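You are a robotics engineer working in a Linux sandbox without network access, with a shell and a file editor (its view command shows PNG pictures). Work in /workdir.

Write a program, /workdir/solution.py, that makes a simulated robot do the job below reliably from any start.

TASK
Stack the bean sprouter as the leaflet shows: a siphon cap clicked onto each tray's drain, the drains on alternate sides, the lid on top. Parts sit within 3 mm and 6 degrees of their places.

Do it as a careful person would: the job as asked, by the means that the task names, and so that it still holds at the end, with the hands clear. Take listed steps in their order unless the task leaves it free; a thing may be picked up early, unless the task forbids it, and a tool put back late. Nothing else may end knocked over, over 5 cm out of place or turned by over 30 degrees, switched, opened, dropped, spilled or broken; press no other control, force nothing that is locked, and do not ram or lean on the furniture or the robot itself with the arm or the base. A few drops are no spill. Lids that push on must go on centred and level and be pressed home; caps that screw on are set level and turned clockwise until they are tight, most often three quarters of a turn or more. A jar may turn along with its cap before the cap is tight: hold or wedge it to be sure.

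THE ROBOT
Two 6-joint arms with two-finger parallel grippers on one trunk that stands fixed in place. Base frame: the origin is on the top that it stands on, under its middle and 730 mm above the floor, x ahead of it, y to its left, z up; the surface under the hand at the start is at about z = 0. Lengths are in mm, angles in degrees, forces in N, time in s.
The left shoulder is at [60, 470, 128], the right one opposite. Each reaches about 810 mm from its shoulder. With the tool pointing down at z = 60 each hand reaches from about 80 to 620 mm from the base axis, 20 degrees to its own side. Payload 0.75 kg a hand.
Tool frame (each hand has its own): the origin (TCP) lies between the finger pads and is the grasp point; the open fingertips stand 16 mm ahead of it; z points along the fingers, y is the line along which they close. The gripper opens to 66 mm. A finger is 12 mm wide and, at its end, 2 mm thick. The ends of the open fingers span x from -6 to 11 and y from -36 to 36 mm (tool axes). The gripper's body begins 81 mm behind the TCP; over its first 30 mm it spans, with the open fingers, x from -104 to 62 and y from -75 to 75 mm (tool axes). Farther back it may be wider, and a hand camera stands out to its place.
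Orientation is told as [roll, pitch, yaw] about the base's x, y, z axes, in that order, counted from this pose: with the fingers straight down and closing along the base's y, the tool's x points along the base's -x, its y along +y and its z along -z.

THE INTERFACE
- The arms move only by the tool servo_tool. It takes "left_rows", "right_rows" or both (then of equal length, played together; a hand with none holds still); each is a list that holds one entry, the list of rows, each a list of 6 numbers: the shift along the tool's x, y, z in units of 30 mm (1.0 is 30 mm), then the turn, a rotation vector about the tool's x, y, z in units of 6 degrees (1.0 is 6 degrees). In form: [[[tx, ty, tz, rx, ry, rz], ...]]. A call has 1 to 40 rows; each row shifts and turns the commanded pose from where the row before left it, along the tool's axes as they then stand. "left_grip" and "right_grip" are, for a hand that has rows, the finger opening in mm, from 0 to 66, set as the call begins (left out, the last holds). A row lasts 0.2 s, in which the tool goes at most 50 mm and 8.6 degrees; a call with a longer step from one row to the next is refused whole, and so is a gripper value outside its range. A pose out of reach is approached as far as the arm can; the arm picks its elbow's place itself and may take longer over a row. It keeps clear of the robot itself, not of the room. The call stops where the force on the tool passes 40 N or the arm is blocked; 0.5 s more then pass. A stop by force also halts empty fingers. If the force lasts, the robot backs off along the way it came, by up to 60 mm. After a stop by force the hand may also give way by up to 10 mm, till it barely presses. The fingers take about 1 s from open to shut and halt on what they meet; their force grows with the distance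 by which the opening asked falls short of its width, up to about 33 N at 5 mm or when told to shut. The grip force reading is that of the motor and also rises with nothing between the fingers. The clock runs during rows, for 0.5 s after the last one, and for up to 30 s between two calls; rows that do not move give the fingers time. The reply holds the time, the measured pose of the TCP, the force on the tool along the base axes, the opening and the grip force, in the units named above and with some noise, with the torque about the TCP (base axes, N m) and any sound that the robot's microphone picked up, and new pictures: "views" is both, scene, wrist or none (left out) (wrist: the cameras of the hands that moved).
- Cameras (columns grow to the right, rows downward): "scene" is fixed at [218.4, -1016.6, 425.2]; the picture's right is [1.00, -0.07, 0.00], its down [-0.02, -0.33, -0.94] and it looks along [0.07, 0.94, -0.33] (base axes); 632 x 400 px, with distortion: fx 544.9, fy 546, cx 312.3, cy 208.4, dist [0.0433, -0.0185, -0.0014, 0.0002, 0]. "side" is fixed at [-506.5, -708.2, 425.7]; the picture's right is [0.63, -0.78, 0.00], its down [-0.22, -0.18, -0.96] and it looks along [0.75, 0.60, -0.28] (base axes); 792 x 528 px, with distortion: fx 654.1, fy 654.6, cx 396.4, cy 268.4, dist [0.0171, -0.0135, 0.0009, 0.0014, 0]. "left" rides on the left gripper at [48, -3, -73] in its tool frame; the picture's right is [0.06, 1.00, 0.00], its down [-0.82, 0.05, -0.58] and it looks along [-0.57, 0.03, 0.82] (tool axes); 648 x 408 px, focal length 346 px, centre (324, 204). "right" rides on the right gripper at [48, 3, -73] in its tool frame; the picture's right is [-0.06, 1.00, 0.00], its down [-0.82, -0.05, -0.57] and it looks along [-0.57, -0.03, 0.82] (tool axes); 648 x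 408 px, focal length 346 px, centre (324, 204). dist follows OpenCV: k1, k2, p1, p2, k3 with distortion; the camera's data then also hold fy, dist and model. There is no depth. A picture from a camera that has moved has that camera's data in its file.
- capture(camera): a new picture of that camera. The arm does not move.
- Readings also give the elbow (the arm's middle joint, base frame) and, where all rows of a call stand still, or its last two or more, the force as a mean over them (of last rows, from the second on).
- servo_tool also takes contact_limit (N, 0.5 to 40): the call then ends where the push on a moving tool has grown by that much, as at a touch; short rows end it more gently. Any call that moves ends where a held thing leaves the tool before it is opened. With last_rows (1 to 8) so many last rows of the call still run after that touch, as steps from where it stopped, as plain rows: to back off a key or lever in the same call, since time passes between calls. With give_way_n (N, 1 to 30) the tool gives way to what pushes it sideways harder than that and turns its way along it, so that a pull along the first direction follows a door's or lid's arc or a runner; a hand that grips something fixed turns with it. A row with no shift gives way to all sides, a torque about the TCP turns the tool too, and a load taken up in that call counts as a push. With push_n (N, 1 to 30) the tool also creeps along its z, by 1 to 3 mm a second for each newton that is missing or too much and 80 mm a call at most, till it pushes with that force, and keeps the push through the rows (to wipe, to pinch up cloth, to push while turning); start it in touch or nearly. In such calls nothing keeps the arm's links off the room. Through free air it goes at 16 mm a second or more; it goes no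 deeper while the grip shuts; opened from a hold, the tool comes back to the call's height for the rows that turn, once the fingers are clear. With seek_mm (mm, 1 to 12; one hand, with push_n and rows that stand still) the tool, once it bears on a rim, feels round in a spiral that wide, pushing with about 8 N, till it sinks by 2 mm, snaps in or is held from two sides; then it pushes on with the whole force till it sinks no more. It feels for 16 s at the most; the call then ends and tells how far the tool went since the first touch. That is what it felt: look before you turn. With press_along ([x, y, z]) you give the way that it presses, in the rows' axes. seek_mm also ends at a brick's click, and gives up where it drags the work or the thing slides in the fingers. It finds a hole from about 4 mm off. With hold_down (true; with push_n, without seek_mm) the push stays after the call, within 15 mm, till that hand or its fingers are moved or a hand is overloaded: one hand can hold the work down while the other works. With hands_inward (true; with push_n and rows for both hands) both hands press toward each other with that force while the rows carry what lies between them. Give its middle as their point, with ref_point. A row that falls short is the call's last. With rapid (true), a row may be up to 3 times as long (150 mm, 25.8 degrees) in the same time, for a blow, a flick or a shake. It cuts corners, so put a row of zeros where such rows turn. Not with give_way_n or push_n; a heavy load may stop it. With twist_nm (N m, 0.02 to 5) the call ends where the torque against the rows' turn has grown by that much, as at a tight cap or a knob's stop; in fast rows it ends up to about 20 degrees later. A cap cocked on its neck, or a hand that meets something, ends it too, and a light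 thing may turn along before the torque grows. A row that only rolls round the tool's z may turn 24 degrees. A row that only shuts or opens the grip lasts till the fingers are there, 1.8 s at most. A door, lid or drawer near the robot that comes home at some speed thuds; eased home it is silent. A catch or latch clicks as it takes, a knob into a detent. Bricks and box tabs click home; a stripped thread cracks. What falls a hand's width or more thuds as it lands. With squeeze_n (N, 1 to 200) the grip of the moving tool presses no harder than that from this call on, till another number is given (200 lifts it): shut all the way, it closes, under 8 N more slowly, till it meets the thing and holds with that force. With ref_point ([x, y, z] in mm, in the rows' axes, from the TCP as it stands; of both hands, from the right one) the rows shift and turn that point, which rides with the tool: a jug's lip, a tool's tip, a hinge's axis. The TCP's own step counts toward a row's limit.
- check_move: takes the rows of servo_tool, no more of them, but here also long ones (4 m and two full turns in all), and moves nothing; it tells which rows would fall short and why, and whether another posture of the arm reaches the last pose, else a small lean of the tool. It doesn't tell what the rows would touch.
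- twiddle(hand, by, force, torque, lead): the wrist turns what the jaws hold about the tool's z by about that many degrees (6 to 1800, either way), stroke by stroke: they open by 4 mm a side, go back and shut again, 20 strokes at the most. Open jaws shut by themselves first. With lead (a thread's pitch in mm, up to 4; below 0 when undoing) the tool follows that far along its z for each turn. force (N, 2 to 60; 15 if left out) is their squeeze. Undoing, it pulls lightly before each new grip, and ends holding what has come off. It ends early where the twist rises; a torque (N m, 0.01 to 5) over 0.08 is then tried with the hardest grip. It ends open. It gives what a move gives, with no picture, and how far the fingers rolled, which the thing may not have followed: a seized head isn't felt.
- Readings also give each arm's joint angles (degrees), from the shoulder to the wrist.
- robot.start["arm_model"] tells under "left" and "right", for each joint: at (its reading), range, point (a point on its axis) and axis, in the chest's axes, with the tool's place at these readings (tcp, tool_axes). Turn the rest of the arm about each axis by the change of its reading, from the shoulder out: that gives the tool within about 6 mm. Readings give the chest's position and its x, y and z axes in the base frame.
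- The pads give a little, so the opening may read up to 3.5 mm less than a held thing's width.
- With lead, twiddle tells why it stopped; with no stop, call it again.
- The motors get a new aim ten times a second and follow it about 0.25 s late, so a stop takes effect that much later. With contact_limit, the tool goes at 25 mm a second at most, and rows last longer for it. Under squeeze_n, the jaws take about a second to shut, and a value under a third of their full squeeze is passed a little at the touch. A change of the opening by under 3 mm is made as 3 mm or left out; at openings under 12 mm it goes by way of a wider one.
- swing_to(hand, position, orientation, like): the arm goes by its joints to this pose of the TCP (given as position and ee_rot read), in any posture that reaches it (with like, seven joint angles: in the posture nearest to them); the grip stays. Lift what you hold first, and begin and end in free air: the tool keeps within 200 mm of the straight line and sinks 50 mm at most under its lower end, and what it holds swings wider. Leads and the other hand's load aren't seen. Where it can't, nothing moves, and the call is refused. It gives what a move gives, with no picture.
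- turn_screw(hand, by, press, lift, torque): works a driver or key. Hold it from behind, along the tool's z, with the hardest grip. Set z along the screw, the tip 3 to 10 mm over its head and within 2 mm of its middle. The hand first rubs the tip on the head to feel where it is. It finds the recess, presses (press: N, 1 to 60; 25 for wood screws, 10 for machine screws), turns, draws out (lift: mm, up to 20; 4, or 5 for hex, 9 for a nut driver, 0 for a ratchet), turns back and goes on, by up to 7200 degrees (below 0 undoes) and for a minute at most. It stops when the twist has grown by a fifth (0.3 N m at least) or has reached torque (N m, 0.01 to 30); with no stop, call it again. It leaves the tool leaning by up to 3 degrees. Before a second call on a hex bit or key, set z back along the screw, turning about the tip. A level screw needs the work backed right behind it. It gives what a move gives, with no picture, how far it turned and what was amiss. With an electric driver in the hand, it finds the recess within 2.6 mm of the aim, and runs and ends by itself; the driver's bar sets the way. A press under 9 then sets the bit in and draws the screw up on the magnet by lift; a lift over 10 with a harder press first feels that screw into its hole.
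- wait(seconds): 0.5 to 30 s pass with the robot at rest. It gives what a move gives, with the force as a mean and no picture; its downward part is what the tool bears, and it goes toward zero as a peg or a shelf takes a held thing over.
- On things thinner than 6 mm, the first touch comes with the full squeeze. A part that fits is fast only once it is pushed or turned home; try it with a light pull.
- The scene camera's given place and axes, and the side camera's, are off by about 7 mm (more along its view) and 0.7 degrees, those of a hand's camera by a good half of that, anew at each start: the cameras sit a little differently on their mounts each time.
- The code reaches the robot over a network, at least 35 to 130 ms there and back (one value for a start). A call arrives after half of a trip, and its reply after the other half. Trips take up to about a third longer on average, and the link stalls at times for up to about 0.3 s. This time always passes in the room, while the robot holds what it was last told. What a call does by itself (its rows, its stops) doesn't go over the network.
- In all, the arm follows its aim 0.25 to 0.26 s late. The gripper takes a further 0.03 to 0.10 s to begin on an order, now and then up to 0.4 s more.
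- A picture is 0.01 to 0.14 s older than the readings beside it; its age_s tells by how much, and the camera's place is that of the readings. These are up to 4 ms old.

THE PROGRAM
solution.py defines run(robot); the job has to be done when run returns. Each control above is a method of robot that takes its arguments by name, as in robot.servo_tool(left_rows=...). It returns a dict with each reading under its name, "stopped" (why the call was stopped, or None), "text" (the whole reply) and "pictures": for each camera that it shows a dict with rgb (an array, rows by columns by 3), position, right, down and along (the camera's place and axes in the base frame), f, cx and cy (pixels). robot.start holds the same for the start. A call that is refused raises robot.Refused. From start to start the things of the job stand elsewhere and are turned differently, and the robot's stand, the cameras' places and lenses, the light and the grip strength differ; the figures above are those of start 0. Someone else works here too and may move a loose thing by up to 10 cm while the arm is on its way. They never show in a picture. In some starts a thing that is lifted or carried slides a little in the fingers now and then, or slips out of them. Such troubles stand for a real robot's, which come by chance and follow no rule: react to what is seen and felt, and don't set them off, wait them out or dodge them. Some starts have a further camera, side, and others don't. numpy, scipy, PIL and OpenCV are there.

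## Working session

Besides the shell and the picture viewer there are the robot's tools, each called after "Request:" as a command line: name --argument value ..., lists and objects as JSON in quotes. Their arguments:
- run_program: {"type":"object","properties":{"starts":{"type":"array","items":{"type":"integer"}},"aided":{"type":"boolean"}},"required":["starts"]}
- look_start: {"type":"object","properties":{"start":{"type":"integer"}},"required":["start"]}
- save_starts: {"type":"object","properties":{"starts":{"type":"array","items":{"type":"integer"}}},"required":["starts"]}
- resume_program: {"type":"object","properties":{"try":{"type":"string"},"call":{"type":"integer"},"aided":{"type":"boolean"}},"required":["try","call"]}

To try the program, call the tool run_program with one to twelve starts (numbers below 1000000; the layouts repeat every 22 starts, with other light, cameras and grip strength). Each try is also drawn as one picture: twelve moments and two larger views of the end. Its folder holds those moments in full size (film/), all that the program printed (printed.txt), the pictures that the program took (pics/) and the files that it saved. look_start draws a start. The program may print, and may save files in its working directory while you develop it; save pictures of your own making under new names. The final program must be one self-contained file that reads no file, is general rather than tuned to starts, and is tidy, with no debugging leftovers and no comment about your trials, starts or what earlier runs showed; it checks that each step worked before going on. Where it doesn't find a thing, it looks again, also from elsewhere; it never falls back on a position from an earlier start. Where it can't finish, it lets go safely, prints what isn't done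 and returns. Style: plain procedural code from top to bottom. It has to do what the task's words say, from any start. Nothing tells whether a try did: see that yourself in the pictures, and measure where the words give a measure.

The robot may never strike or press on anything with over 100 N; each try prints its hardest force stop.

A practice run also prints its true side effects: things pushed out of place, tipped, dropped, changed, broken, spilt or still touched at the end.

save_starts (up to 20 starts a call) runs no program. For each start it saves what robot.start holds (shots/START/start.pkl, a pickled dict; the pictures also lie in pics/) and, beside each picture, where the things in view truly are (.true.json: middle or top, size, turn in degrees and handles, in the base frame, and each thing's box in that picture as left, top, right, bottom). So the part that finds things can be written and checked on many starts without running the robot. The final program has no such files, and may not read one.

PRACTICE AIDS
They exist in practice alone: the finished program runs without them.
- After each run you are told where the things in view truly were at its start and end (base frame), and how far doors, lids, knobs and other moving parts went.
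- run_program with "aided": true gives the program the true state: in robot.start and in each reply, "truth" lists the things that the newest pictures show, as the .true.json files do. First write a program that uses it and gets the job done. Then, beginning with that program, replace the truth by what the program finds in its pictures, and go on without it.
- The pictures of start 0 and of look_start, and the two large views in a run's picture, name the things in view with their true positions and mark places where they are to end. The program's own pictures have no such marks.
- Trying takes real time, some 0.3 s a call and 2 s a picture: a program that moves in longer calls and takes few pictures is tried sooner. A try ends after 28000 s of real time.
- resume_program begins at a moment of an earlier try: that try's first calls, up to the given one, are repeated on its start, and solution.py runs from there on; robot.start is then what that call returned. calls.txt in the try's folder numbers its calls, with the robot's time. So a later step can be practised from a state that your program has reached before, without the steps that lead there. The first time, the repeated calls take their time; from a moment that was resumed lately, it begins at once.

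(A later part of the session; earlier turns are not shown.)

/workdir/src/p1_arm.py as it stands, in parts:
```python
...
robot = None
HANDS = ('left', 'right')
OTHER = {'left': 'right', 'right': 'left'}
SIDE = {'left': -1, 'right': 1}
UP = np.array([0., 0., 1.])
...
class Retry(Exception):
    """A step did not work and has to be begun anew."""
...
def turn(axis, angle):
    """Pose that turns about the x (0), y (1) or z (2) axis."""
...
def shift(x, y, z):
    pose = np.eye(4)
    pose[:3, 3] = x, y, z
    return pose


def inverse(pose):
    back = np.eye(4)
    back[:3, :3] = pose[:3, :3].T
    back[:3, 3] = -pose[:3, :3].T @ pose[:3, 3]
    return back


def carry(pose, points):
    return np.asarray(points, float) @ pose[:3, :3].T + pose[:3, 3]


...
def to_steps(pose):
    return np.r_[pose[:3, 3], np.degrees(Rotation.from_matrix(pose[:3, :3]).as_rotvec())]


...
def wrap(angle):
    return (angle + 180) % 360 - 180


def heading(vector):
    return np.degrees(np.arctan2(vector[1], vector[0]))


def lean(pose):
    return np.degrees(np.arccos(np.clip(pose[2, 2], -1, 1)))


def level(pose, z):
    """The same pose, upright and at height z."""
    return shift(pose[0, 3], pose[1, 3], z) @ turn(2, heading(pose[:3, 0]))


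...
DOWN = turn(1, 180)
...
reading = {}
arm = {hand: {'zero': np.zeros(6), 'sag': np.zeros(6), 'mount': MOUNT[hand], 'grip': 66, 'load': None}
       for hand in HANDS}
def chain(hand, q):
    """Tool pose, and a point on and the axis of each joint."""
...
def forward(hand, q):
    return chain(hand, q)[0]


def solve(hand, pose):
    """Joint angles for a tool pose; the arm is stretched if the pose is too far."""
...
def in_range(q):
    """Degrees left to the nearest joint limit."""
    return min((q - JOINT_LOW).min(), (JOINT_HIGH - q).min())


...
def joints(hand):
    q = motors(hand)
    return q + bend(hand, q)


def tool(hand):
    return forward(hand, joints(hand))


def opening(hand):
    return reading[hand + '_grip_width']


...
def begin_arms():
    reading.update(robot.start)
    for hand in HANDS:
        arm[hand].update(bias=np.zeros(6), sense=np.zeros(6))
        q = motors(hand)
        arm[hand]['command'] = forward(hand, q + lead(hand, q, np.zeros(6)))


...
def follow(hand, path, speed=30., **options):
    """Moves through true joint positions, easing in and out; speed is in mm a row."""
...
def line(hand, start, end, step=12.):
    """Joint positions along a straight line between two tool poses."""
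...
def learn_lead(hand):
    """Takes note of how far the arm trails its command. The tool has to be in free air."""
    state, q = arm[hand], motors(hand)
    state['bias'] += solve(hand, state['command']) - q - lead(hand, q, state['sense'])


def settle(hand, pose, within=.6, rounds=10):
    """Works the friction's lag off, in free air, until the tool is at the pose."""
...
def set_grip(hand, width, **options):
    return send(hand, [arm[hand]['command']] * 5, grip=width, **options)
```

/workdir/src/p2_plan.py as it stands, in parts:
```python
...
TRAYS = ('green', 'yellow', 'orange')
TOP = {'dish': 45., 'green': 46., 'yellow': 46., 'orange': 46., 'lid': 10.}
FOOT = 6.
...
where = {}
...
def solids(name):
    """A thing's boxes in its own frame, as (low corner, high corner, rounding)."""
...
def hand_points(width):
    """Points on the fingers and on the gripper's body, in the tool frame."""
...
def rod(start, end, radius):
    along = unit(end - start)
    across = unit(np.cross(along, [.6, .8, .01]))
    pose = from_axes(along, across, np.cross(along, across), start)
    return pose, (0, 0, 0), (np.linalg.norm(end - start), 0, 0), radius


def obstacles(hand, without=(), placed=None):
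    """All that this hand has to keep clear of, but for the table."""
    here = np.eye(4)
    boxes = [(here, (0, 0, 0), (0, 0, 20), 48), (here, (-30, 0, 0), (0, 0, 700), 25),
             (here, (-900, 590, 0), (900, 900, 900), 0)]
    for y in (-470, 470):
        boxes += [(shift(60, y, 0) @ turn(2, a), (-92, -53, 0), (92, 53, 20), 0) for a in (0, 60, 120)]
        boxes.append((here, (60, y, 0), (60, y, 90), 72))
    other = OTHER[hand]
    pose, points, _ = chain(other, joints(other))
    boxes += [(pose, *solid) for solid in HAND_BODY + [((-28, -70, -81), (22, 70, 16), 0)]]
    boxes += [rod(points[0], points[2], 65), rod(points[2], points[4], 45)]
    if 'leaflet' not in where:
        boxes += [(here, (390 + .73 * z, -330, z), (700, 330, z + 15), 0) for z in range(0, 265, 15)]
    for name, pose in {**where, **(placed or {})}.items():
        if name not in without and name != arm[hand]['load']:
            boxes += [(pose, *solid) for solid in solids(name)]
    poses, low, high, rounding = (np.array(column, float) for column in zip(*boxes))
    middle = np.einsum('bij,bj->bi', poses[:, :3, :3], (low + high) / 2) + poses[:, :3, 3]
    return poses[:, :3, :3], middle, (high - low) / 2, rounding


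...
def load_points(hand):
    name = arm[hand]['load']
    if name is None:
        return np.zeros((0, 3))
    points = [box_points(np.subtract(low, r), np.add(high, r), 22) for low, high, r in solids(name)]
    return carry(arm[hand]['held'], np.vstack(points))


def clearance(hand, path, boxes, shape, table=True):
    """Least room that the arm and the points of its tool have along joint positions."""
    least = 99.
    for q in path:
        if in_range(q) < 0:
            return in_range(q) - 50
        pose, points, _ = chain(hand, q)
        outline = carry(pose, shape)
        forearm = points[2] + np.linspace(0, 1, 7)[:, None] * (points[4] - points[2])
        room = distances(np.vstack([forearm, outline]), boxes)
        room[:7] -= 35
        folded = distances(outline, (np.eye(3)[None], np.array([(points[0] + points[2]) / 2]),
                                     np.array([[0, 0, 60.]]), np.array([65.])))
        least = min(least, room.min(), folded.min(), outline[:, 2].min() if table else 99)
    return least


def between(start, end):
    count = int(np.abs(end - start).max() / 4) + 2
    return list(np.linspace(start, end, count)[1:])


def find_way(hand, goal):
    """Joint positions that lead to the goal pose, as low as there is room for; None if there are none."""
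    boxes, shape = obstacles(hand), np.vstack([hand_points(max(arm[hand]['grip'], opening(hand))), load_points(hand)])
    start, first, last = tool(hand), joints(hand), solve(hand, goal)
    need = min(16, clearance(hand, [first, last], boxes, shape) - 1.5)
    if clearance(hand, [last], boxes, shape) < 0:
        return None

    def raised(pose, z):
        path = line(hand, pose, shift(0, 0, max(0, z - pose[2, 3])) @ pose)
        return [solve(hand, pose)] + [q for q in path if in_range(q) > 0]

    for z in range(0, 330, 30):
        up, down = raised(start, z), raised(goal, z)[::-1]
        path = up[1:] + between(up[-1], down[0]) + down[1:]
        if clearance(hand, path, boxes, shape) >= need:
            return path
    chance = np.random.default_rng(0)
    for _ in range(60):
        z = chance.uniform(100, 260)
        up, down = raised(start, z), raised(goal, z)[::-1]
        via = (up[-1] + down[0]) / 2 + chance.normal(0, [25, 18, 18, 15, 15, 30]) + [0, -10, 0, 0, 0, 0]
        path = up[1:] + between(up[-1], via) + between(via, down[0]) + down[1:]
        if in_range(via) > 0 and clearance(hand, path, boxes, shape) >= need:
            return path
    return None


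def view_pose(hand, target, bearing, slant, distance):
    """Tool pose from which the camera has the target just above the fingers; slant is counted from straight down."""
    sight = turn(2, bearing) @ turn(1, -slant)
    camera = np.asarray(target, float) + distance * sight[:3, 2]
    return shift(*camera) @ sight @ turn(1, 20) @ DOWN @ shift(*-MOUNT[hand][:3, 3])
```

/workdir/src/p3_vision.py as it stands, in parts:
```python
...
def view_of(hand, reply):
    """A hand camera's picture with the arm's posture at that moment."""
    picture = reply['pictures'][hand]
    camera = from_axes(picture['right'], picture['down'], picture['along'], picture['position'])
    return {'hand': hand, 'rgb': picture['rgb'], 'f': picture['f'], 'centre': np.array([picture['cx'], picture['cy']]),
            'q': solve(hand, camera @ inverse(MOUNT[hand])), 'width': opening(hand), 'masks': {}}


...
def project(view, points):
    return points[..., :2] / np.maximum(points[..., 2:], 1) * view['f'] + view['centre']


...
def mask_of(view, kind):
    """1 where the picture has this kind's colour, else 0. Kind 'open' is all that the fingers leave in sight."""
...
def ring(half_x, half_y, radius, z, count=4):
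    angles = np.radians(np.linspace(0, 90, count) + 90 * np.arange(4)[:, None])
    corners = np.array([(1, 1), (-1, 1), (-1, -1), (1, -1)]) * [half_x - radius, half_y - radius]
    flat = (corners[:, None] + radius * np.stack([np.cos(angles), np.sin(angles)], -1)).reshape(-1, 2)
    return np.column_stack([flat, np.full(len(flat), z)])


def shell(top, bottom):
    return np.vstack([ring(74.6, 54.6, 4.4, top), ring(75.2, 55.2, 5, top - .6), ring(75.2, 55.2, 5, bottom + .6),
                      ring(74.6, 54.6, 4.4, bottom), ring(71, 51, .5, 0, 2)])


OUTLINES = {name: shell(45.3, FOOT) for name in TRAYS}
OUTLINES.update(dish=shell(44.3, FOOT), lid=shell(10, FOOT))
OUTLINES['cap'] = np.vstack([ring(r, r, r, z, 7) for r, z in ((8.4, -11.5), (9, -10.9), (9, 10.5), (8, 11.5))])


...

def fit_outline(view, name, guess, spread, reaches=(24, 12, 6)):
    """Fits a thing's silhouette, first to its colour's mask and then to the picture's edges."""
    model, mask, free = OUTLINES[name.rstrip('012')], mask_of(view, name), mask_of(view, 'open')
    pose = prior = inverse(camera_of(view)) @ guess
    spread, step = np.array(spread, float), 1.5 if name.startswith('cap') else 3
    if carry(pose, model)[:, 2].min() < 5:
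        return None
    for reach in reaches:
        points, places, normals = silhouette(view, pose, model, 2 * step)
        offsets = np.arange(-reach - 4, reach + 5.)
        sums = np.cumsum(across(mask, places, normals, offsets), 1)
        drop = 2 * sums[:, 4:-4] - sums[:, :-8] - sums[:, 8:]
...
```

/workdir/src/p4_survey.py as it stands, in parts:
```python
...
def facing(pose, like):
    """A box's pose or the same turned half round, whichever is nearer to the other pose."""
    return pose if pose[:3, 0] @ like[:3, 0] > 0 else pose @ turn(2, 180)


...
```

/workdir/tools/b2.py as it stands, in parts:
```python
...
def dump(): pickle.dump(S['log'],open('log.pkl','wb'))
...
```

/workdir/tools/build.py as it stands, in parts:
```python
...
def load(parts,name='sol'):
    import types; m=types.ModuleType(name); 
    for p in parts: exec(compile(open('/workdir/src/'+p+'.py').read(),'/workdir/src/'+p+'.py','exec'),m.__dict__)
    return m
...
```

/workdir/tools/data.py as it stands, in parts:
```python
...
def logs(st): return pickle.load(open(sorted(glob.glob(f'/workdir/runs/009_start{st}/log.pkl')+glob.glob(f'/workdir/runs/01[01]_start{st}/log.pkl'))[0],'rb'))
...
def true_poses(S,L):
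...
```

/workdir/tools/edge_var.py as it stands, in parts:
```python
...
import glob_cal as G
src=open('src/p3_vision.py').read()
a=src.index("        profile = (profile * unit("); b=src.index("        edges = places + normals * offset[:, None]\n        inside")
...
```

```bash
cd /workdir; cat src/x_survey.py src/dev.py tools/build.py tools/data.py tools/ev_survey.py tools/mont.py
```

```text
SURVEY = [(380,-390,-20,15,360),(370,-420,-90,20,350),(190,-390,-120,25,340),(260,-200,-90,20,330),(400,-120,10,15,330),(300,-30,20,30,360),(330,-180,45,25,360),(230,0,90,30,350),(240,-10,150,25,330),(160,-160,180,20,340),(310,-370,130,10,330)]
def park(hand): return shift(270,-470*SIDE[hand],250)@DOWN
def go(hand,pose,**o):
    path=find_way(hand,pose)
    if path is None: print('no way',hand,pose[:3,3].round()); return False
    s=follow(hand,path,**o)
    if s: print(s)
    return not s
def run(r):
    global robot
    robot=r; begin_arms()
    for h in HANDS:
        go(h,park(h))
    for h in HANDS:
        s=SIDE[h]; DEV['tag']='survey'
        for x,y,b,sl,d in SURVEY:
            go(h,view_pose(h,(x,y*s,20),b*s,sl,d),views='wrist'); learn_lead(h)
        if h=='right':
            DEV['tag']='cap'
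            for k,c in enumerate(truth('siphon cap')):
                for a in (0,180):
                    for sl,da in ((35,0),(35,25),(35,-25),(25,0),(25,40),(25,-40)):
                        T=view_pose(h,c['centre'],c['yaw']+a+da,sl,210); q=solve(h,T)
                        if clearance(h,[q],obstacles(h),hand_points(66))>15 and carry(T,hand_points(66))[:,2].min()>85:
                            go(h,T,views='wrist'); break
        DEV['tag']='settle'; rng=np.random.default_rng(int(robot.start['left_position'][0]*10))
        for k in range(2):
            T=shift(rng.uniform(180,300),rng.uniform(-60,10)*s,rng.uniform(110,170))@turn(2,90*s+rng.uniform(-120,120))@DOWN
            go(h,T); out=[]
            for i in range(3):
                n=len(LOG); settle(h,T,.8); out.append((len(LOG)-n,float(np.linalg.norm(tool(h)[:3,3]-T[:3,3]).round(1))))
                T=shift(*rng.normal(0,2,3))@T
            DEV.setdefault('out',[]).extend(out)
        DEV['tag']=''; go(h,park(h))
    print(DEV['out'])


# ---- development wrapper
import pickle, time
LOG=[]; DEV={'tag':''}
class Logged:
    def __init__(s,r): s.r=r; s.start=r.start; s.Refused=r.Refused; LOG.append(dict(name='start',args={},r=r.start,tag=''))
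    def __getattr__(s,name):
        def call(**a):
            r=getattr(s.r,name)(**a)
            LOG.append(dict(name=name,args=a,r=r,tag=DEV['tag'],cmd={h:arm[h].get('command') for h in HANDS}))
            if r.get('truth'): DEV['truth']=r['truth']
            return r
        return call
def truth(name): return [t for t in DEV['truth'] if name in t['name']]
_run=run
def run(r):
    DEV['truth']=r.start.get('truth')
    try: _run(Logged(r))
    finally: pickle.dump(LOG,open('log.pkl','wb'))
import sys
def build(parts,out='/workdir/solution.py'):
    s=''.join(open('/workdir/src/'+p+'.py').read() for p in parts); open(out,'w').write(s); return s
def load(parts,name='sol'):
    import types; m=types.ModuleType(name); 
    for p in parts: exec(compile(open('/workdir/src/'+p+'.py').read(),'/workdir/src/'+p+'.py','exec'),m.__dict__)
    return m
if __name__=='__main__': build(sys.argv[1:])
import sys,glob,pickle,time; sys.path.insert(0,'/workdir/tools')
import numpy as np, cv2
from build import load
from mont import mont
np.set_printoptions(suppress=True,precision=2,linewidth=170)
cv2.setNumThreads(1)
def logs(st): return pickle.load(open(sorted(glob.glob(f'/workdir/runs/009_start{st}/log.pkl')+glob.glob(f'/workdir/runs/01[01]_start{st}/log.pkl'))[0],'rb'))
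def views_of(S,L,tag):
    V=[]
    for e in L:
        if e['tag']!=tag: continue
        S.reading.update(e['r'])
        for h in e['r']['pictures']:
            if len(e['args'][h+'_rows'][0])==40 and np.abs(e['args'][h+'_rows'][0][-1]).max()>1e-6: continue
            V.append(S.view_of(h,e['r']))
    return V
def true_poses(S,L):
    out={}; k=0; T=[]
    for e in L:
        for t in e['r'].get('truth',[]):
            if not any(u['name']==t['name'] and np.allclose(u['centre'],t['centre'],atol=3) for u in T): T.append(t)
    for t in T:
        for n in ('dish','green','yellow','orange','lid','rack','leaflet'):
            if n in t['name']: out[n]=S.shift(*t['centre'][:2],0)@S.turn(2,t['yaw']+(90 if n=='rack' else 0))
        if 'siphon' in t['name']: out['cap%d'%k]=t; k+=1
    return out
def bgr(S,v): return np.clip(S.image_of(v),0,255).astype(np.uint8)[...,::-1].copy()
import sys; sys.path.insert(0,'tools')
from data import *
out={}
for st in [int(a) for a in sys.argv[1:]] or range(22):
    S=load(['p1_arm','p2_plan','p3_vision','p4_survey']); L=logs(st); V=views_of(S,L,'survey'); T=true_poses(S,L); t0=time.time()
    for h in S.HANDS:
        W=[v for v in V if v['hand']==h]; S.arm[h]['gain']=S.balance(W); m,f=S.find_mount(W); S.arm[h]['mount']=m
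    fits,s1,s2=S.make_sense_of(V); s=''
    for n in ('dish','green','yellow','orange','lid','rack','leaflet'):
        if n not in S.where or n not in T: s+=f' {n[0]}:--'; continue
        w=S.where[n]; w=S.facing(w,T[n]) if n in('dish','lid','rack') else w
        s+=' %s:%4.1f %4.1f %4.1f'%(n[0],*(w[:2,3]-T[n][:2,3]),S.wrap(S.heading(w[:3,0])-S.heading(T[n][:3,0])))
    print(st,s,[sum(f['view']['hand']==h for f in fits) for h in S.HANDS],'mis %.1f %.0f'%(np.median([f['misfit'] for f in fits]),max(f['misfit'] for f in fits)),'%.1f %.1f'%(s1,s2),[round(S.sprout_side(V,n,S.where[n])) for n in S.TRAYS],'%.0fs'%(time.time()-t0))
    pickle.dump(dict(arm=S.arm,where=S.where,fits=[{**f,'view':{k:f['view'][k] for k in('hand','q','f','centre')}} for f in fits]),open(f'tmp/sv{st}.pkl','wb'))
import sys,cv2,numpy as np
def mont(files,out,cols=3,w=640,labels=None):
    ims=[]
    for k,f in enumerate(files):
        im=cv2.imread(f) if isinstance(f,str) else f
        h=int(w*408/648)
        s=min(w/im.shape[1],h/im.shape[0])
        im=cv2.resize(im,None,fx=s,fy=s,interpolation=cv2.INTER_AREA if s<1 else cv2.INTER_CUBIC)
        c=np.zeros((h,w,3),np.uint8); c[:im.shape[0],:im.shape[1]]=im[:h,:w]
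        lab=labels[k] if labels else (f.replace('/pics','')[-32:] if isinstance(f,str) else str(k))
        cv2.putText(c,lab,(4,14),0,0.45,(0,255,255),1)
        ims.append(c)
    while len(ims)%cols: ims.append(np.zeros_like(ims[0]))
    cv2.imwrite(out,np.vstack([np.hstack(ims[i:i+cols]) for i in range(0,len(ims),cols)]))
if __name__=='__main__':
    mont(sys.argv[4:],sys.argv[1],int(sys.argv[2]),int(sys.argv[3]))
```

```bash
cd /workdir; ls start0/pics runs shots | head -80; cat shots/0/pics/000_scene.true.json | head -c 3500
```

```text
runs:
002_start1
004_start0
005_start0
006_start0
006_start3
006_start7
006_start9
007_start0
007_start4
008_start4
008_start9
009_start1
010_start0
010_start10
010_start11
010_start2
010_start3
010_start4
010_start5
010_start6
010_start7
010_start8
010_start9
011_start12
011_start13
011_start14
011_start15
011_start16
011_start17
011_start18
011_start19
011_start20
011_start21

shots:
0
1
10
11
12
13
14
15
16
17
18
19
2
20
21
3
4
5
6
7
8
9

start0/pics:
000_left.json
000_left.png
000_right.json
000_right.png
000_scene.json
000_scene.png
000_side.json
000_side.png
{"time_s": 0.0, "things": [{"name": "sprouter drip dish", "centre": [234.0, 12.0, 23.0], "size": [150.0, 110.0, 45.0], "yaw": -96.0, "tilt": 0, "foot_top_z": [0.0, 45.0], "box": [252, 201, 313, 248]}, {"name": "green sprouting tray", "centre": [270.0, 222.0, 23.0], "size": [150.0, 110.0, 46.0], "yaw": 108.0, "tilt": 0, "foot_top_z": [0.0, 46.0], "box": [267, 172, 331, 208]}, {"name": "yellow sprouting tray", "centre": [278.0, 425.0, 23.0], "size": [150.0, 110.0, 46.0], "yaw": 146.0, "tilt": 0, "foot_top_z": [0.0, 46.0], "box": [265, 152, 331, 180]}, {"name": "orange sprouting tray", "centre": [323.0, -176.0, 23.0], "size": [150.0, 110.0, 46.0], "yaw": 4.0, "tilt": 0, "foot_top_z":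 [0.0, 46.0], "box": [292, 238, 390, 291]}, {"name": "vented sprouter lid", "centre": [461.0, -394.0, 15.0], "size": [150.0, 110.0, 30.0], "yaw": -126.0, "tilt": 0, "foot_top_z": [0.0, 30.0], "box": [397, 307, 514, 382]}, {"name": "siphon cap", "centre": [161.0, -363.0, 9.0], "size": [18.0, 18.0, 23.0], "yaw": 109.0, "tilt": 90, "foot_top_z": [0.0, 18.0], "box": [227, 324, 244, 345]}, {"name": "siphon cap", "centre": [156.0, -197.0, 9.0], "size": [18.0, 18.0, 23.0], "yaw": -35.0, "tilt": 90, "foot_top_z": [0.0, 18.0], "box": [231, 271, 247, 285]}, {"name": "siphon cap", "centre": [143.0, -295.0, 9.0], "size": [18.0, 18.0, 23.0], "yaw": 27.0, "tilt": 90, "foot_top_z": [0.0, 18.0], "box": [216, 301, 236, 317]}, {"name": "peg rack", "centre": [278.0, -278.0, 9.0], "size": [40.0, 140.0, 17.0], "yaw": -90.0, "tilt": 0, "foot_top_z": [0.0, 17.0], "box": [270, 294, 363, 314]}, {"name": "leaflet", "centre": [525.0, -16.0, 133.0], "size": [420.0, 193.0, 265.0], "yaw": -92.0, "tilt": 0, "foot_top_z": [0.0, 265.0], "box": [368, 89, 519, 288]}]}
```

View /workdir/start0/pics/000_side.png

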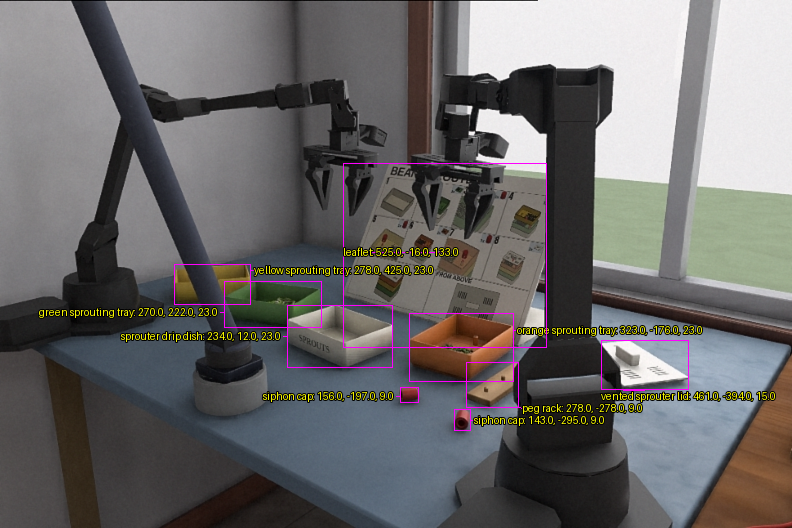

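```bash
cd /workdir; export OMP_NUM_THREADS=1; cat > tools/lay2.py <<'EOF'
import sys; sys.path.insert(0,'tools')
from data import *
S=load(['p1_arm','p2_plan','p3_vision','p4_survey'])
for st in range(22):
    T=true_poses(S,logs(st))
    print(st,' '.join('%s(%d,%d,%d)'%(n[0],*T[n][:2,3],S.heading(T[n][:3,0])) for n in ('dish','green','yellow','orange','lid','rack') if n in T),' '.join('c(%d,%d,%d|%d)'%(*T[n]['centre'],T[n]['yaw']) for n in T if n.startswith('cap')))
EOF
python3 tools/lay2.py; cat runs/007_start0/printed.txt | tail -20; ls runs/007_start0
```

```text
0 d(234,12,-96) g(270,222,108) y(278,425,146) o(323,-176,4) l(461,-394,-126) r(278,-278,0) c(161,-363,9|109) c(156,-197,9|-35) c(143,-295,9|27)
1 d(221,3,165) g(277,182,-29) y(364,403,-31) o(153,-151,179) l(361,-450,-161) r(219,-291,7) c(299,-280,14|22) c(367,-52,9|53) c(167,-356,9|-7)
2 d(245,-49,-138) g(179,131,1) y(420,281,45) o(298,-230,178) l(337,-488,143) r(278,-328,0) c(202,-416,9|-39) c(190,-315,9|170) c(237,-374,9|178)
3 d(296,5,-71) g(296,185,-5) y(294,372,-156) o(239,-182,1) l(364,-416,157) r(278,-278,0) c(186,-297,9|-163) c(382,-168,9|-153) c(190,-375,9|62)
4 d(250,29,-26) g(194,204,7) y(267,413,31) o(231,-148,88) l(382,-409,125) r(278,-278,0) c(332,-126,9|145) c(148,-150,9|-126) c(135,-87,9|15)
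5 d(230,-21,-95) g(211,204,178) y(293,388,157) o(175,-225,174) l(269,-434,-174) r(314,-334,0) c(400,-344,9|-38) c(247,-526,9|110) c(178,-336,9|-23)
6 d(200,-8,-12) g(288,158,170) y(236,321,4) o(224,-182,0) l(277,-458,-32) r(278,-278,0) c(331,-43,9|-82) c(137,-306,9|-30) c(382,-243,9|15)
7 d(293,-3,-92) g(225,171,0) y(240,325,-180) o(281,-165,1) l(429,-440,-173) r(278,-278,0) c(141,-92,9|49) c(164,-7,9|-59) c(366,-309,9|171)
8 d(294,-15,-91) g(110,161,-128) y(293,415,166) o(270,-168,1) l(274,-460,-127) r(219,-282,-16) c(172,-44,9|-96) c(413,-317,9|-7) c(142,-243,9|9)
9 d(267,-23,7) g(327,175,108) y(253,388,-28) o(259,-180,-1) l(297,-446,119) r(278,-278,0) c(179,-373,9|-170) c(384,-218,9|-85) c(400,-281,9|115)
10 d(206,13,-119) g(212,215,-66) y(379,437,82) o(244,-170,90) l(393,-419,-100) r(278,-278,0) c(345,-234,9|27) c(353,-125,9|134) c(165,-346,9|99)
11 d(194,38,70) g(280,318,-108) y(464,321,115) o(314,-144,1) l(362,-424,-61) r(177,-288,34) c(162,-163,9|-114) c(334,-44,9|-72) c(275,-269,9|37)
12 d(187,-32,-79) g(279,133,7) y(273,352,46) o(288,-220,-12) l(269,-488,-70) r(278,-328,0) c(173,-152,9|-62) c(176,-264,9|69) c(136,-208,9|-109)
13 d(283,-2,-1) g(160,188,-102) y(317,458,89) o(274,-152,-1) l(427,-297,-88) r(278,-278,0) c(168,-134,9|99) c(167,-357,9|-158) c(387,-6,9|-172)
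14 d(135,14,-99) g(275,195,13) y(327,379,-161) o(302,-149,-5) l(390,-444,-115) r(278,-278,0) c(387,-317,9|146) c(137,-264,9|-5) c(416,-264,9|-49)
15 d(258,10,-90) g(250,192,-24) y(317,441,126) o(266,-169,173) l(370,-419,123) r(156,-292,-10) c(170,-306,19|-118) c(151,14,9|-48) c(378,-155,9|49)
16 d(213,13,-175) g(240,199,35) y(259,445,162) o(291,-153,17) l(267,-408,107) r(307,-269,1) c(174,-279,9|32) c(338,50,9|-114) c(387,-239,9|90)
17 d(265,11,-110) g(69,167,-156) y(308,383,-54) o(291,-157,2) l(380,-428,-59) r(274,-294,4) c(244,-247,9|90) c(162,-271,9|97) c(412,-223,9|-170)
18 d(271,28,3) g(162,196,155) y(277,404,-169) o(305,-146,-175) l(335,-436,-95) r(208,-281,9) c(89,-258,9|-10) c(211,-327,9|-64) c(149,-77,9|-13)
19 d(287,12,172) g(160,155,-3) y(274,377,-136) o(228,-142,-5) l(311,-378,174) r(252,-268,7) c(364,-83,9|14) c(417,-254,9|30) c(252,-209,9|-101)
20 d(180,-5,176) g(197,257,-173) y(384,436,-68) o(278,-145,-6) l(260,-451,-97) r(278,-278,0) c(424,-228,9|131) c(398,-309,9|179) c(316,-316,9|-27)
21 d(172,25,-121) g(288,254,19) y(352,439,144) o(256,-153,170) l(256,-456,69) r(278,-278,0) c(424,-268,9|-164) c(158,-296,9|-103) c(131,-219,9|-25)
calls.txt
film
film.png
log.pkl
pics
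printed.txt
solution.py
```

```bash
cd /workdir; export OMP_NUM_THREADS=1
python3 - <<'EOF'
import re
p=open('src/p2_plan.py').read()
p=p.replace('''def between(start, end):
    count = int(np.abs(end - start).max() / 4) + 2
    return list(np.linspace(start, end, count)[1:])
''','''def between(hand, start, end):
    """Joint positions from one to the other; a tray is kept level on the way."""
    path = list(np.linspace(start, end, int(np.abs(end - start).max() / 4) + 2)[1:])
    if arm[hand]['load'] in TRAYS:
        held = arm[hand]['held']
        trays = [forward(hand, q) @ held for q in path[:-1]]
        path[:-1] = [solve(hand, level(tray, tray[2, 3]) @ inverse(held)) for tray in trays]
    return path
''')
p=p.replace("between(up[-1], down[0])","between(hand, up[-1], down[0])").replace("between(up[-1], via) + between(via, down[0])","between(hand, up[-1], via) + between(hand, via, down[0])")
p=p.replace('''    least = 99.
    for q in path:
        if in_range(q) < 0:
            return in_range(q) - 50
''','''    least = 99.
    for q in path:
        if in_range(q) < 0:
            return in_range(q) - 50
''')
p=p.replace('''def obstacles(hand, without=(), placed=None):
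    """All that this hand has to keep clear of, but for the table."""''','''def obstacles(hand, without=(), placed=None, other_at=None):
    """All that this hand has to keep clear of, but for the table. Things and the other tool may be thought elsewhere."""''')
p=p.replace("pose, points, _ = chain(other, joints(other))","pose, points, _ = chain(other, joints(other) if other_at is None else solve(other, other_at))")
p=p.replace('''    boxes += [rod(points[0], points[2], 65), rod(points[2], points[4], 45)]
''','''    boxes += [rod(points[0], points[2], 65), rod(points[2], points[4], 45)]
    if arm[other]['load']:
        boxes += [(pose @ arm[other]['held'], *solid) for solid in solids(arm[other]['load'])]
''')
p=p.replace("if name not in without and name != arm[hand]['load']:","if name not in without and name not in (arm[hand]['load'], arm[other]['load']):")
open('src/p2_plan.py','w').write(p)

p=open('src/p3_vision.py').read()
p=p.replace('''def shell(top, bottom):
    return np.vstack([ring(74.6, 54.6, 4.4, top), ring(75.2, 55.2, 5, top - .6), ring(75.2, 55.2, 5, bottom + .6),
                      ring(74.6, 54.6, 4.4, bottom), ring(71, 51, .5, 0, 2)])


OUTLINES = {name: shell(45.3, FOOT) for name in TRAYS}
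OUTLINES.update(dish=shell(44.3, FOOT), lid=shell(10, FOOT))
OUTLINES['cap'] = np.vstack([ring(r, r, r, z, 7) for r, z in ((8.4, -11.5), (9, -10.9), (9, 10.5), (8, 11.5))])
''','''def outline(name, z):
    """Points whose hull is a thing's shape. At height z its foot may be sunk in a tray below."""
    if name.startswith('cap'):
        return np.vstack([ring(r, r, r, at, 7) for r, at in ((8.4, -11.5), (9, -10.9), (9, 10.5), (8, 11.5))])
    top = TOP[name] - .7 * (name != 'lid')
    sunk = np.clip(TOP[BELOW[name]] + where[BELOW[name]][2, 3] - z, 0, FOOT) if name in BELOW and z > 25 else 0
    return np.vstack([ring(74.6, 54.6, 4.4, top), ring(75.2, 55.2, 5, top - .6), ring(75.2, 55.2, 5, FOOT + .6),
                      ring(74.6, 54.6, 4.4, FOOT), ring(71, 51, .5, sunk, 2)])
''')
p=p.replace('''def fit_outline(view, name, guess, spread, reaches=(24, 12, 6)):
    """Fits a thing's silhouette, first to its colour's mask and then to the picture's edges."""
    model, mask, free = OUTLINES[name.rstrip('012')], mask_of(view, name), mask_of(view, 'open')
''','''def fit_outline(view, name, guess, spread, reaches=(24, 12, 6), hidden=None):
    """Fits a thing's silhouette, first to its colour's mask and then to the picture's edges.

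    hidden are points in the camera's frame whose hull covers a part of the picture.
    """
    model, mask, free = outline(name, guess[2, 3]), mask_of(view, name), mask_of(view, 'open').copy()
    if hidden is not None:
        hull = cv2.convexHull(project(view, hidden).astype(np.int32))
        cv2.polylines(cv2.fillConvexPoly(free, hull, 0), [hull], True, 0, 7)
''')
open('src/p3_vision.py','w').write(p)
p=open('src/p2_plan.py').read()
p=p.replace("TOP = {","BELOW = {'green': 'dish', 'yellow': 'green', 'orange': 'yellow', 'lid': 'orange'}\nTOP = {")
open('src/p2_plan.py','w').write(p)
EOF
cat > src/p5_move.py <<'EOF'


# ---------------------------------------------------------------- moving and looking

def park(hand):
    return shift(270, -470 * SIDE[hand], 250) @ DOWN


def check(hand, stopped):
    if stopped:
        raise Retry('the %s arm was stopped: %s' % (hand, stopped))


def go(hand, pose, speed=30.):
    path = find_way(hand, pose)
    if path is None:
        raise Retry('the %s hand has no free way' % hand)
    check(hand, follow(hand, path, speed))
    learn_lead(hand)


def slide(hand, pose, speed=8., **options):
    """Moves the tool on a straight line."""
    return follow(hand, line(hand, tool(hand), pose, 6.), speed, **options)


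def look(hand):
    return view_of(hand, robot.capture(camera=hand))


def viewpoints(hand, target, slants, distance, boxes, bearings=range(0, 360, 15)):
    """Poses with room round them from which the hand's camera sees the target, each with its bearing and slant."""
    shape = np.vstack([hand_points(66), load_points(hand)])
    for slant in slants:
        for bearing in bearings:
            pose = view_pose(hand, target, bearing, slant, distance)
            q = solve(hand, pose)
            if in_range(q) > 4 and clearance(hand, [q], boxes, shape) > 25:
                yield pose, bearing, slant


def travel(hand, pose):
    """The longest way that a joint has to turn to get there."""
    return np.abs(solve(hand, pose) - joints(hand)).max()


def box_grasps(name):
    """Tool poses in a tray's frame that pinch a long wall, or in the lid's that hold its knob, each with its tilt."""
    places = [(0, 0, 28)] if name == 'lid' else [(0, -53.5, 42), (0, 53.5, 42)]
    for place in places:
        for flip in (0, 180):
            for tilt in (0, -10, 10, -20, 20, -30, 30):
                yield shift(*place) @ turn(2, flip) @ shift(0, 0, -12) @ DOWN @ turn(1, tilt) @ shift(-3.4, 0, -12), tilt


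def seat(name, lower):
    return lower @ shift(0, 0, TOP[BELOW[name]] - FOOT)


def plan_carry(hand, name, seats):
    """The best grasp for taking a tray or the lid to one of these seats, with that seat and a score."""
    best, shape = (None, None, -99), hand_points(34)
    boxes = obstacles(hand, without=[name], other_at=park(OTHER[hand]))
    for grasp, tilt in box_grasps(name):
        pick = [solve(hand, shift(0, 0, z) @ where[name] @ grasp) for z in (0, 30, 60)]
        room = clearance(hand, pick, boxes, shape)
        for pose in seats if room > 6 else ():
            place = [solve(hand, shift(0, 0, z) @ pose @ grasp) for z in (0, 25)]
            spare = min(in_range(q) for q in pick + place)
            score = min(spare, 15) + min(room, 20) / 2 - abs(tilt) / 5 - np.abs(pick[-1] - place[-1]).max() / 40
            if spare > 2 and score > best[2] and clearance(hand, place, boxes, shape) > 6:
                best = grasp, pose, score
    return best
EOF
cat > tools/ev_plan.py <<'EOF'
import sys; sys.path.insert(0,'tools')
from data import *
for st in range(22):
    S=load(['p1_arm','p2_plan','p3_vision','p4_survey','p5_move']); D=pickle.load(open(f'tmp/sv{st}.pkl','rb')); S.where.update(D['where'])
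    out=[]; W=dict(S.where)
    for first in (0,180):
        S.where.update(W); s=''
        for n,h,yaw in (('green','left',first),('yellow','left',180),('orange','right',180),('lid','right',None)):
            p=S.seat(n,S.where[S.BELOW[n]]); seats=[p@S.turn(2,a) for a in ([yaw] if yaw is not None else (0,180))]
            g,pose,sc=S.plan_carry(h,n,seats)
            s+=' %s %5.1f t%3d'%(n[0],sc,0 if g is None else round(S.lean(g@S.DOWN)))
            S.where[n]=seats[0]
        out.append(s)
    print(st,' |'.join(out))
EOF
python3 tools/ev_plan.py
```

```text
0  g  24.0 t  0 y  21.1 t  0 o  19.5 t 10 l  17.1 t 10 | g  21.0 t  0 y  23.4 t  0 o  20.2 t  0 l  17.1 t 10
1  g  21.6 t  0 y  23.0 t  0 o  23.7 t  0 l  19.0 t  0 | g  24.1 t  0 y  22.7 t  0 o  10.6 t 30 l  19.0 t  0
2  g  23.7 t  0 y  21.5 t  0 o  19.4 t  0 l  19.2 t  0 | g  21.5 t  0 y  23.8 t  0 o  22.7 t  0 l  19.2 t  0
3  g  21.5 t  0 y  22.2 t  0 o  17.7 t 20 l  16.4 t 10 | g  23.5 t  0 y  23.3 t  0 o  20.9 t  0 l  16.4 t 10
4  g  21.0 t  0 y  23.5 t  0 o  23.3 t  0 l   7.6 t 30 | g  23.9 t  0 y  21.0 t  0 o  19.5 t 10 l   7.6 t 30
5  g  23.0 t  0 y  21.4 t  0 o  22.4 t  0 l  18.9 t  0 | g  22.8 t  0 y  23.3 t  0 o  22.8 t  0 l  18.9 t  0
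6  g  24.4 t  0 y  23.5 t  0 o  14.2 t 20 l  18.9 t  0 | g  21.2 t  0 y  21.3 t  0 o  22.1 t  0 l  18.9 t  0
7  g  21.1 t  0 y  21.8 t  0 o  20.8 t 10 l  17.0 t 10 | g  20.9 t  0 y  23.2 t  0 o  22.2 t  0 l  17.0 t 10
8  g  21.3 t  0 y  19.6 t 10 o  20.8 t 10 l  18.6 t  0 | g  23.4 t  0 y  23.1 t  0 o  22.2 t  0 l  18.6 t  0
9  g  22.8 t  0 y  22.1 t  0 o  22.1 t  0 l  18.9 t  0 | g  22.4 t  0 y  22.7 t  0 o  16.9 t 10 l  18.9 t  0
10  g  21.9 t  0 y  21.8 t  0 o  23.8 t  0 l  18.9 t  0 | g  23.9 t  0 y  23.4 t  0 o  21.9 t  0 l  18.9 t  0
11  g  21.6 t  0 y  21.0 t  0 o  23.4 t  0 l  16.7 t 10 | g  23.9 t  0 y  23.7 t  0 o  21.9 t  0 l  16.7 t 10
12  g  22.4 t  0 y  23.1 t  0 o  22.9 t  0 l  18.8 t  0 | g  23.4 t  0 y  22.7 t  0 o  22.9 t  0 l  18.8 t  0
13  g  22.5 t  0 y  21.3 t  0 o  23.8 t  0 l  19.5 t  0 | g  22.6 t  0 y  23.3 t  0 o  15.5 t 30 l  19.5 t  0
14  g  22.8 t  0 y  22.3 t  0 o  23.5 t  0 l  19.1 t  0 | g  22.9 t  0 y  23.3 t  0 o  22.2 t  0 l  19.1 t  0
15  g  22.2 t  0 y  20.8 t  0 o  22.4 t  0 l  16.1 t 10 | g  23.6 t  0 y  23.3 t  0 o  20.6 t 10 l  16.1 t 10
16  g  24.1 t  0 y  22.7 t  0 o  24.1 t  0 l  18.7 t  0 | g  20.9 t  0 y  22.8 t  0 o  17.8 t 20 l  18.7 t  0
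17  g  21.3 t  0 y  23.5 t  0 o  21.7 t  0 l  16.6 t 10 | g  23.7 t  0 y  21.1 t  0 o  21.6 t  0 l  16.6 t 10
18  g  21.4 t  0 y  23.5 t  0 o  13.5 t  0 l  14.3 t 20 | g  23.9 t  0 y  21.9 t  0 o  23.8 t  0 l  14.3 t 20
19  g  21.0 t  0 y  21.0 t  0 o -99.0 t  0 l  13.5 t 20 | g  23.9 t  0 y  23.3 t  0 o  23.6 t  0 l  13.5 t 20
20  g  23.7 t  0 y  21.8 t  0 o  19.4 t 10 l  18.9 t  0 | g  20.9 t  0 y  23.4 t  0 o  24.2 t  0 l  18.9 t  0
21  g  23.4 t  0 y  21.3 t  0 o  21.5 t  0 l  18.5 t  0 | g  22.4 t  0 y  23.4 t  0 o  23.7 t  0 l  18.5 t  0
```

```bash
cd /workdir; export OMP_NUM_THREADS=1
cat > src/dev.py <<'EOF'


# ---- development wrapper
import pickle, time, os
LOG=[]; DEV={'tag':''}
np.set_printoptions(suppress=True,precision=1,linewidth=170)
class Logged:
    def __init__(s,r): s.r=r; s.start=r.start; s.Refused=r.Refused; LOG.append(dict(name='start',args={},r=r.start,tag=''))
    def __getattr__(s,name):
        def call(**a):
            r=getattr(s.r,name)(**a)
            LOG.append(dict(name=name,args=a,r=r,tag=DEV['tag'],cmd={h:arm[h].get('command') for h in HANDS},where=dict(where),arm={h:dict(arm[h]) for h in HANDS}))
            if r.get('truth'): DEV['truth']=r['truth']
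            return r
        return call
def truth(name): return [t for t in DEV['truth'] if name in t['name']]
def start_number(): return int(os.getcwd().split('start')[-1].split('_')[0])
def cached_survey():
    D=pickle.load(open('/workdir/tmp/sv%d.pkl'%start_number(),'rb')); where.update(D['where'])
    for h in HANDS: arm[h].update({k:D['arm'][h][k] for k in ('zero','sag','mount','gain')})
def note(*a): print(len(LOG)-1,*a)
_run=run
def run(r):
    DEV['truth']=r.start.get('truth')
    try: _run(Logged(r))
    finally: pickle.dump(LOG,open('log.pkl','wb'))
EOF
cat > src/x_nest.py <<'EOF'

def close_look(hand,name):
    target=where[name][:3,3]+20*UP
    pose=min(viewpoints(hand,target,(15,30),270,obstacles(hand)),key=lambda v:travel(hand,v[0]))[0]
    go(hand,pose); fit=fit_outline(look(hand),name,where[name],(15,15,4,1.5,1.5,8),(45,24,12,6))
    note('look',name,to_steps(inverse(where[name])@fit['pose']),round(fit['match'],2))
    where[name]=fit['pose']
def watch_from(hand,name,holder_pose):
    lower=where[BELOW[name]]; target=lower[:3,3]+55*UP
    def cost(v):
        pose,bearing,slant=v
        return abs((bearing-heading(lower[:3,0]))%90-45)+abs(wrap(bearing-heading(holder_pose[:3,3]-target)))/6+abs(slant-45)/2+max(0,15-in_range(solve(hand,pose)))
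    return min(viewpoints(hand,target,(35,45,55),260,obstacles(hand,other_at=holder_pose)),key=cost)
def run(r):
    global robot
    robot=r; begin_arms(); cached_survey()
    for h in HANDS: go(h,park(h))
    hand,name='left','green'; eye='right'
    close_look(hand,name)
    p=seat(name,where['dish']); grasp,goal,sc=plan_carry(hand,name,[p,p@turn(2,180)])
    set_grip(hand,34)
    for k in range(3):
        go(hand,shift(0,0,45)@where[name]@grasp)
        fit=fit_outline(look(hand),name,where[name],(15,15,4,1.5,1.5,8),(60,30,12,6))
        d=to_steps(inverse(where[name])@fit['pose']); note('above',d,round(fit['match'],2),round(fit['whole'],2))
        where[name]=fit['pose']
        if np.abs(d[:2]).max()<6: break
    settle(hand,shift(0,0,25)@where[name]@grasp,1.5,3)
    slide(hand,where[name]@grasp); note('at grasp',to_steps(inverse(where[name]@grasp)@tool(hand)))
    set_grip(hand,0); note('grip',opening(hand),reading[hand+'_grip_force'])
    arm[hand].update(load=name,held=inverse(tool(hand))@where[name])
    slide(hand,shift(0,0,60)@tool(hand),15)
    fit=fit_outline(look(hand),name,tool(hand)@arm[hand]['held'],(5,5,5,3,3,3))
    held=arm[hand]['mount']@fit['seen']; note('held',to_steps(inverse(arm[hand]['held'])@held),round(fit['match'],2),round(fit['whole'],2)); arm[hand]['held']=held
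    pose,b,sl=watch_from(eye,name,goal@grasp); note('eye',b,sl); go(eye,pose)
    DEV['tag']='ref'
    ref=fit_outline(look(eye),'dish',where['dish'],(8,8,4,1.5,1.5,5)); note('ref',to_steps(inverse(where['dish'])@ref['pose']),round(ref['match'],2),round(ref['whole'],2))
    lower=ref['pose']; where['dish']=lower; goal=facing(seat(name,lower),goal)
    go(hand,shift(0,0,25)@goal@inverse(held)); DEV['tag']='servo'
    offset=[np.eye(4)]
    def measure(label):
        view=look(eye); guess=offset[0]@tool(hand)@held
        fit=fit_outline(view,name,guess,(6,6,6,2,2,3),(24,12,6))
        if fit is None: note('no fit'); return
        offset[0]=fit['pose']@inverse(tool(hand)@held)
        low=fit_outline(view,'dish',lower,(4,4,.5,.2,.2,3),(6,),carry(fit['seen'],outline(name,0)))
        rel=to_steps(inverse(goal)@fit['pose'])
        note(label,rel,round(fit['match'],2),'kin',to_steps(inverse(guess)@fit['pose'])[:3],'low',low and to_steps(inverse(lower)@low['pose'])[[0,1,5]],'F',reading[hand+'_contact_force'][2])
        return rel
    def aim(x,y,z): return inverse(offset[0])@goal@shift(x,y,z)@inverse(held)
    measure('hover')
    for x,y in ((0,0),(1.5,0),(0,1.5),(-2.5,0),(0,-2.5),(4,0),(0,4)):
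        settle(hand,aim(x,y,11),.7,6); measure('h11')
        settle(hand,aim(x,y,9),.7,6); measure('h9')
        s=slide(hand,aim(x,y,-3),3); measure('down %s'%(s or ''))
        slide(hand,aim(x,y,16),5); learn_lead(hand); measure('up')
    settle(hand,aim(0,0,9),.7,6); measure('h9'); slide(hand,aim(0,0,-2),3); measure('down')
    set_grip(hand,24); measure('open'); slide(hand,shift(0,0,50)@tool(hand))
EOF
python3 tools/build.py p1_arm p2_plan p3_vision p4_survey p5_move x_nest dev
```

```text
(no output)
```

Request:
run_program --starts '[3]' --aided true

```text
start 3: the program ran to its end; ended at 150 s after 145 calls; force stops 0; side effects: none; picture: runs/012_start3/film.png
truly, at the start (base frame, mm): sprouter drip dish middle [296.0, 5.0, 23.0], turned -71.0 degrees; green sprouting tray middle [296.0, 185.0, 23.0], turned -5.0 degrees; yellow sprouting tray middle [294.0, 372.0, 23.0], turned -156.0 degrees; orange sprouting tray middle [239.0, -182.0, 23.0], turned 1.0 degrees; vented sprouter lid middle [364.0, -416.0, 15.0], turned 157.0 degrees; siphon cap middle [186.0, -297.0, 9.0], turned -163.0 degrees; siphon cap middle [382.0, -168.0, 9.0], turned -153.0 degrees; siphon cap middle [190.0, -375.0, 9.0], turned 62.0 degrees; peg rack middle [278.0, -278.0, 9.0], turned -90.0 degrees; leaflet middle [543.0, -4.0, 133.0], turned -94.0 degrees
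truly, at the end (base frame, mm): sprouter drip dish middle [296.0, 6.0, 23.0], turned -71.0 degrees; green sprouting tray middle [296.0, 6.0, 62.0], turned -71.0 degrees; yellow sprouting tray middle [294.0, 372.0, 23.0], turned -156.0 degrees; orange sprouting tray middle [239.0, -182.0, 23.0], turned 1.0 degrees; vented sprouter lid middle [364.0, -416.0, 15.0], turned 157.0 degrees; siphon cap middle [186.0, -297.0, 9.0], turned -163.0 degrees; siphon cap middle [382.0, -168.0, 9.0], turned -153.0 degrees; siphon cap middle [190.0, -375.0, 9.0], turned 62.0 degrees; leaflet middle [543.0, -4.0, 133.0], turned -94.0 degrees; peg rack middle [278.0, -278.0, 9.0], turned -90.0 degrees
.3  2.   9.8  0.8  0.5 -0.1] 0.79 kin [-0.2  0.4  0.1] low [ 0.5 -0.4  0.3] F 1.6
47 h9 [ 0.2  0.5  9.1 -0.1  0.2  0.1] 0.83 kin [-0.1 -0.2 -0.1] low [ 0.4 -0.3  0.3] F 1.6
49 down  [ 0.9  0.9  1.6 -0.9 -1.2 -0.2] 0.94 kin [ 0.3 -0.8  1.6] low [ 0.2 -0.4  0.2] F 10.7
51 up [ 1.7  0.7 10.2  0.8  0.3 -0.1] 0.9 kin [ 0.4  0.6 -1.3] low [ 0.3 -0.4  0.2] F -4.9
58 h11 [-1.9  0.7  8.5 -0.2  0.4 -0.1] 0.8 kin [ 0.  -0.3  0.3] low [ 0.2 -0.3  0.1] F -0.7
62 h9 [-0.1  1.8  8.6  0.6  0.4 -0.1] 0.9 kin [ 0.   0.5 -0.6] low [ 0.3 -0.4  0.2] F -5.5
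64 down  [-0.8  1.7 -0.2 -1.2  0.   0.5] 0.92 kin [-0.6 -0.8  1.1] low [ 0.4 -0.4  0.2] F 5.9
66 up [-0.2  2.1 15.2  0.5  0.5  0.4] 0.91 kin [ 0.9  0.  -1.1] low [ 0.5 -0.5  0.3] F -10.1
73 h11 [-2.  -0.4 11.6  0.1 -0.1 -0. ] 0.83 kin [-0.3  0.5  0.1] low [ 0.6 -0.6  0.3] F 1.9
80 h9 [-3.2  0.3  8.4  0.2  0.1 -0. ] 0.74 kin [ 0.1 -0.2  0.1] low [ 0.5 -0.5  0.2] F -6.8
82 down  [-1.4  0.1  3.5 -1.1 -0.3  0.1] 0.74 kin [-0.2 -0.8  1.3] low [ 0.4 -0.5  0.3] F 2.5
84 up [-2.1  0.4 17.1  1.2 -0.2 -0.3] 0.87 kin [-0.   0.4 -1.2] low [ 0.6 -0.5  0.2] F -7.4
91 h11 [ 0.  -1.6 11.9  0.4 -0.   0.1] 0.88 kin [ 0.3 -0.1 -0.5] low [ 0.4 -0.4  0.3] F -5.0
97 h9 [ 0.2 -2.9  9.5 -0.2  0.  -0. ] 0.88 kin [-0.3 -0.1  0.4] low [ 0.4 -0.3  0.3] F -6.2
99 down  [ 0.2 -3.   3.3 -4.3 -0.   0.1] 0.92 kin [-0.6 -2.4  3.9] low [ 0.3 -0.3  0.3] F 6.3
101 up [ 0.6  0.2 14.2  4.  -0.1 -0.2] 0.75 kin [ 0.5  1.2 -3.7] low [ 0.3 -0.3  0.3] F -9.3
108 h11 [ 5.  -0.1 10.9  0.9 -0.6 -0.1] 0.91 kin [-0.   0.2 -0.4] low [ 0.3 -0.3  0.2] F 1.4
111 h9 [ 3.3 -0.3  8.6  0.4  0.3 -0.1] 0.89 kin [-0.4  0.3 -0.2] low [ 0.3 -0.4  0.3] F -6.2
113 down  [ 6.6  0.5  2.8 -1.1 -2.2 -0.3] 0.91 kin [ 0.8 -0.9  1.2] low [ 0.2 -0.3  0.2] F 14.0
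115 up [ 6.6  1.7 13.9  0.7 -0.3  0.3] 0.91 kin [ 0.8  0.6 -1. ] low [ 0.3 -0.4  0.3] F -7.0
122 h11 [-0.7  4.1 11.5  0.2 -0.   0. ] 0.87 kin [-0.1 -0.   0. ] low [ 0.3 -0.4  0.4] F -0.9
129 h9 [ 0.2  3.8 10.2 -0.   0.1  0.2] 0.86 kin [-0.2 -0.1 -0.2] low [ 0.3 -0.4  0.3] F -5.9
131 down  [ 0.3  2.5 -0.2 -1.1  0.4  0.3] 0.89 kin [-1.1 -0.6  0.9] low [ 0.3 -0.4  0.2] F 8.0
133 up [ 1.6  4.6 15.   0.7 -0.4 -0.6] 0.8 kin [ 1.   0.2 -0.6] low [ 0.3 -0.6  0.2] F -9.4
140 h9 [-0.5 -0.5  7.7  0.3  0.2  0.3] 0.92 kin [-0.2  0.2  0.2] low [ 0.4 -0.6  0.2] F 0.4
142 down [-0.9  2.4  1.  -0.8 -0.5  0.1] 0.91 kin [-0.5 -0.4  0.5] low [ 0.4 -0.6  0.2] F 4.0
144 open [-0.9  2.2 -0.2 -1.   0.1  0.1] 0.87 kin [ 0.1 -0.7 -0.6] low [ 0.2 -0.4  0.2] F 0.2
```

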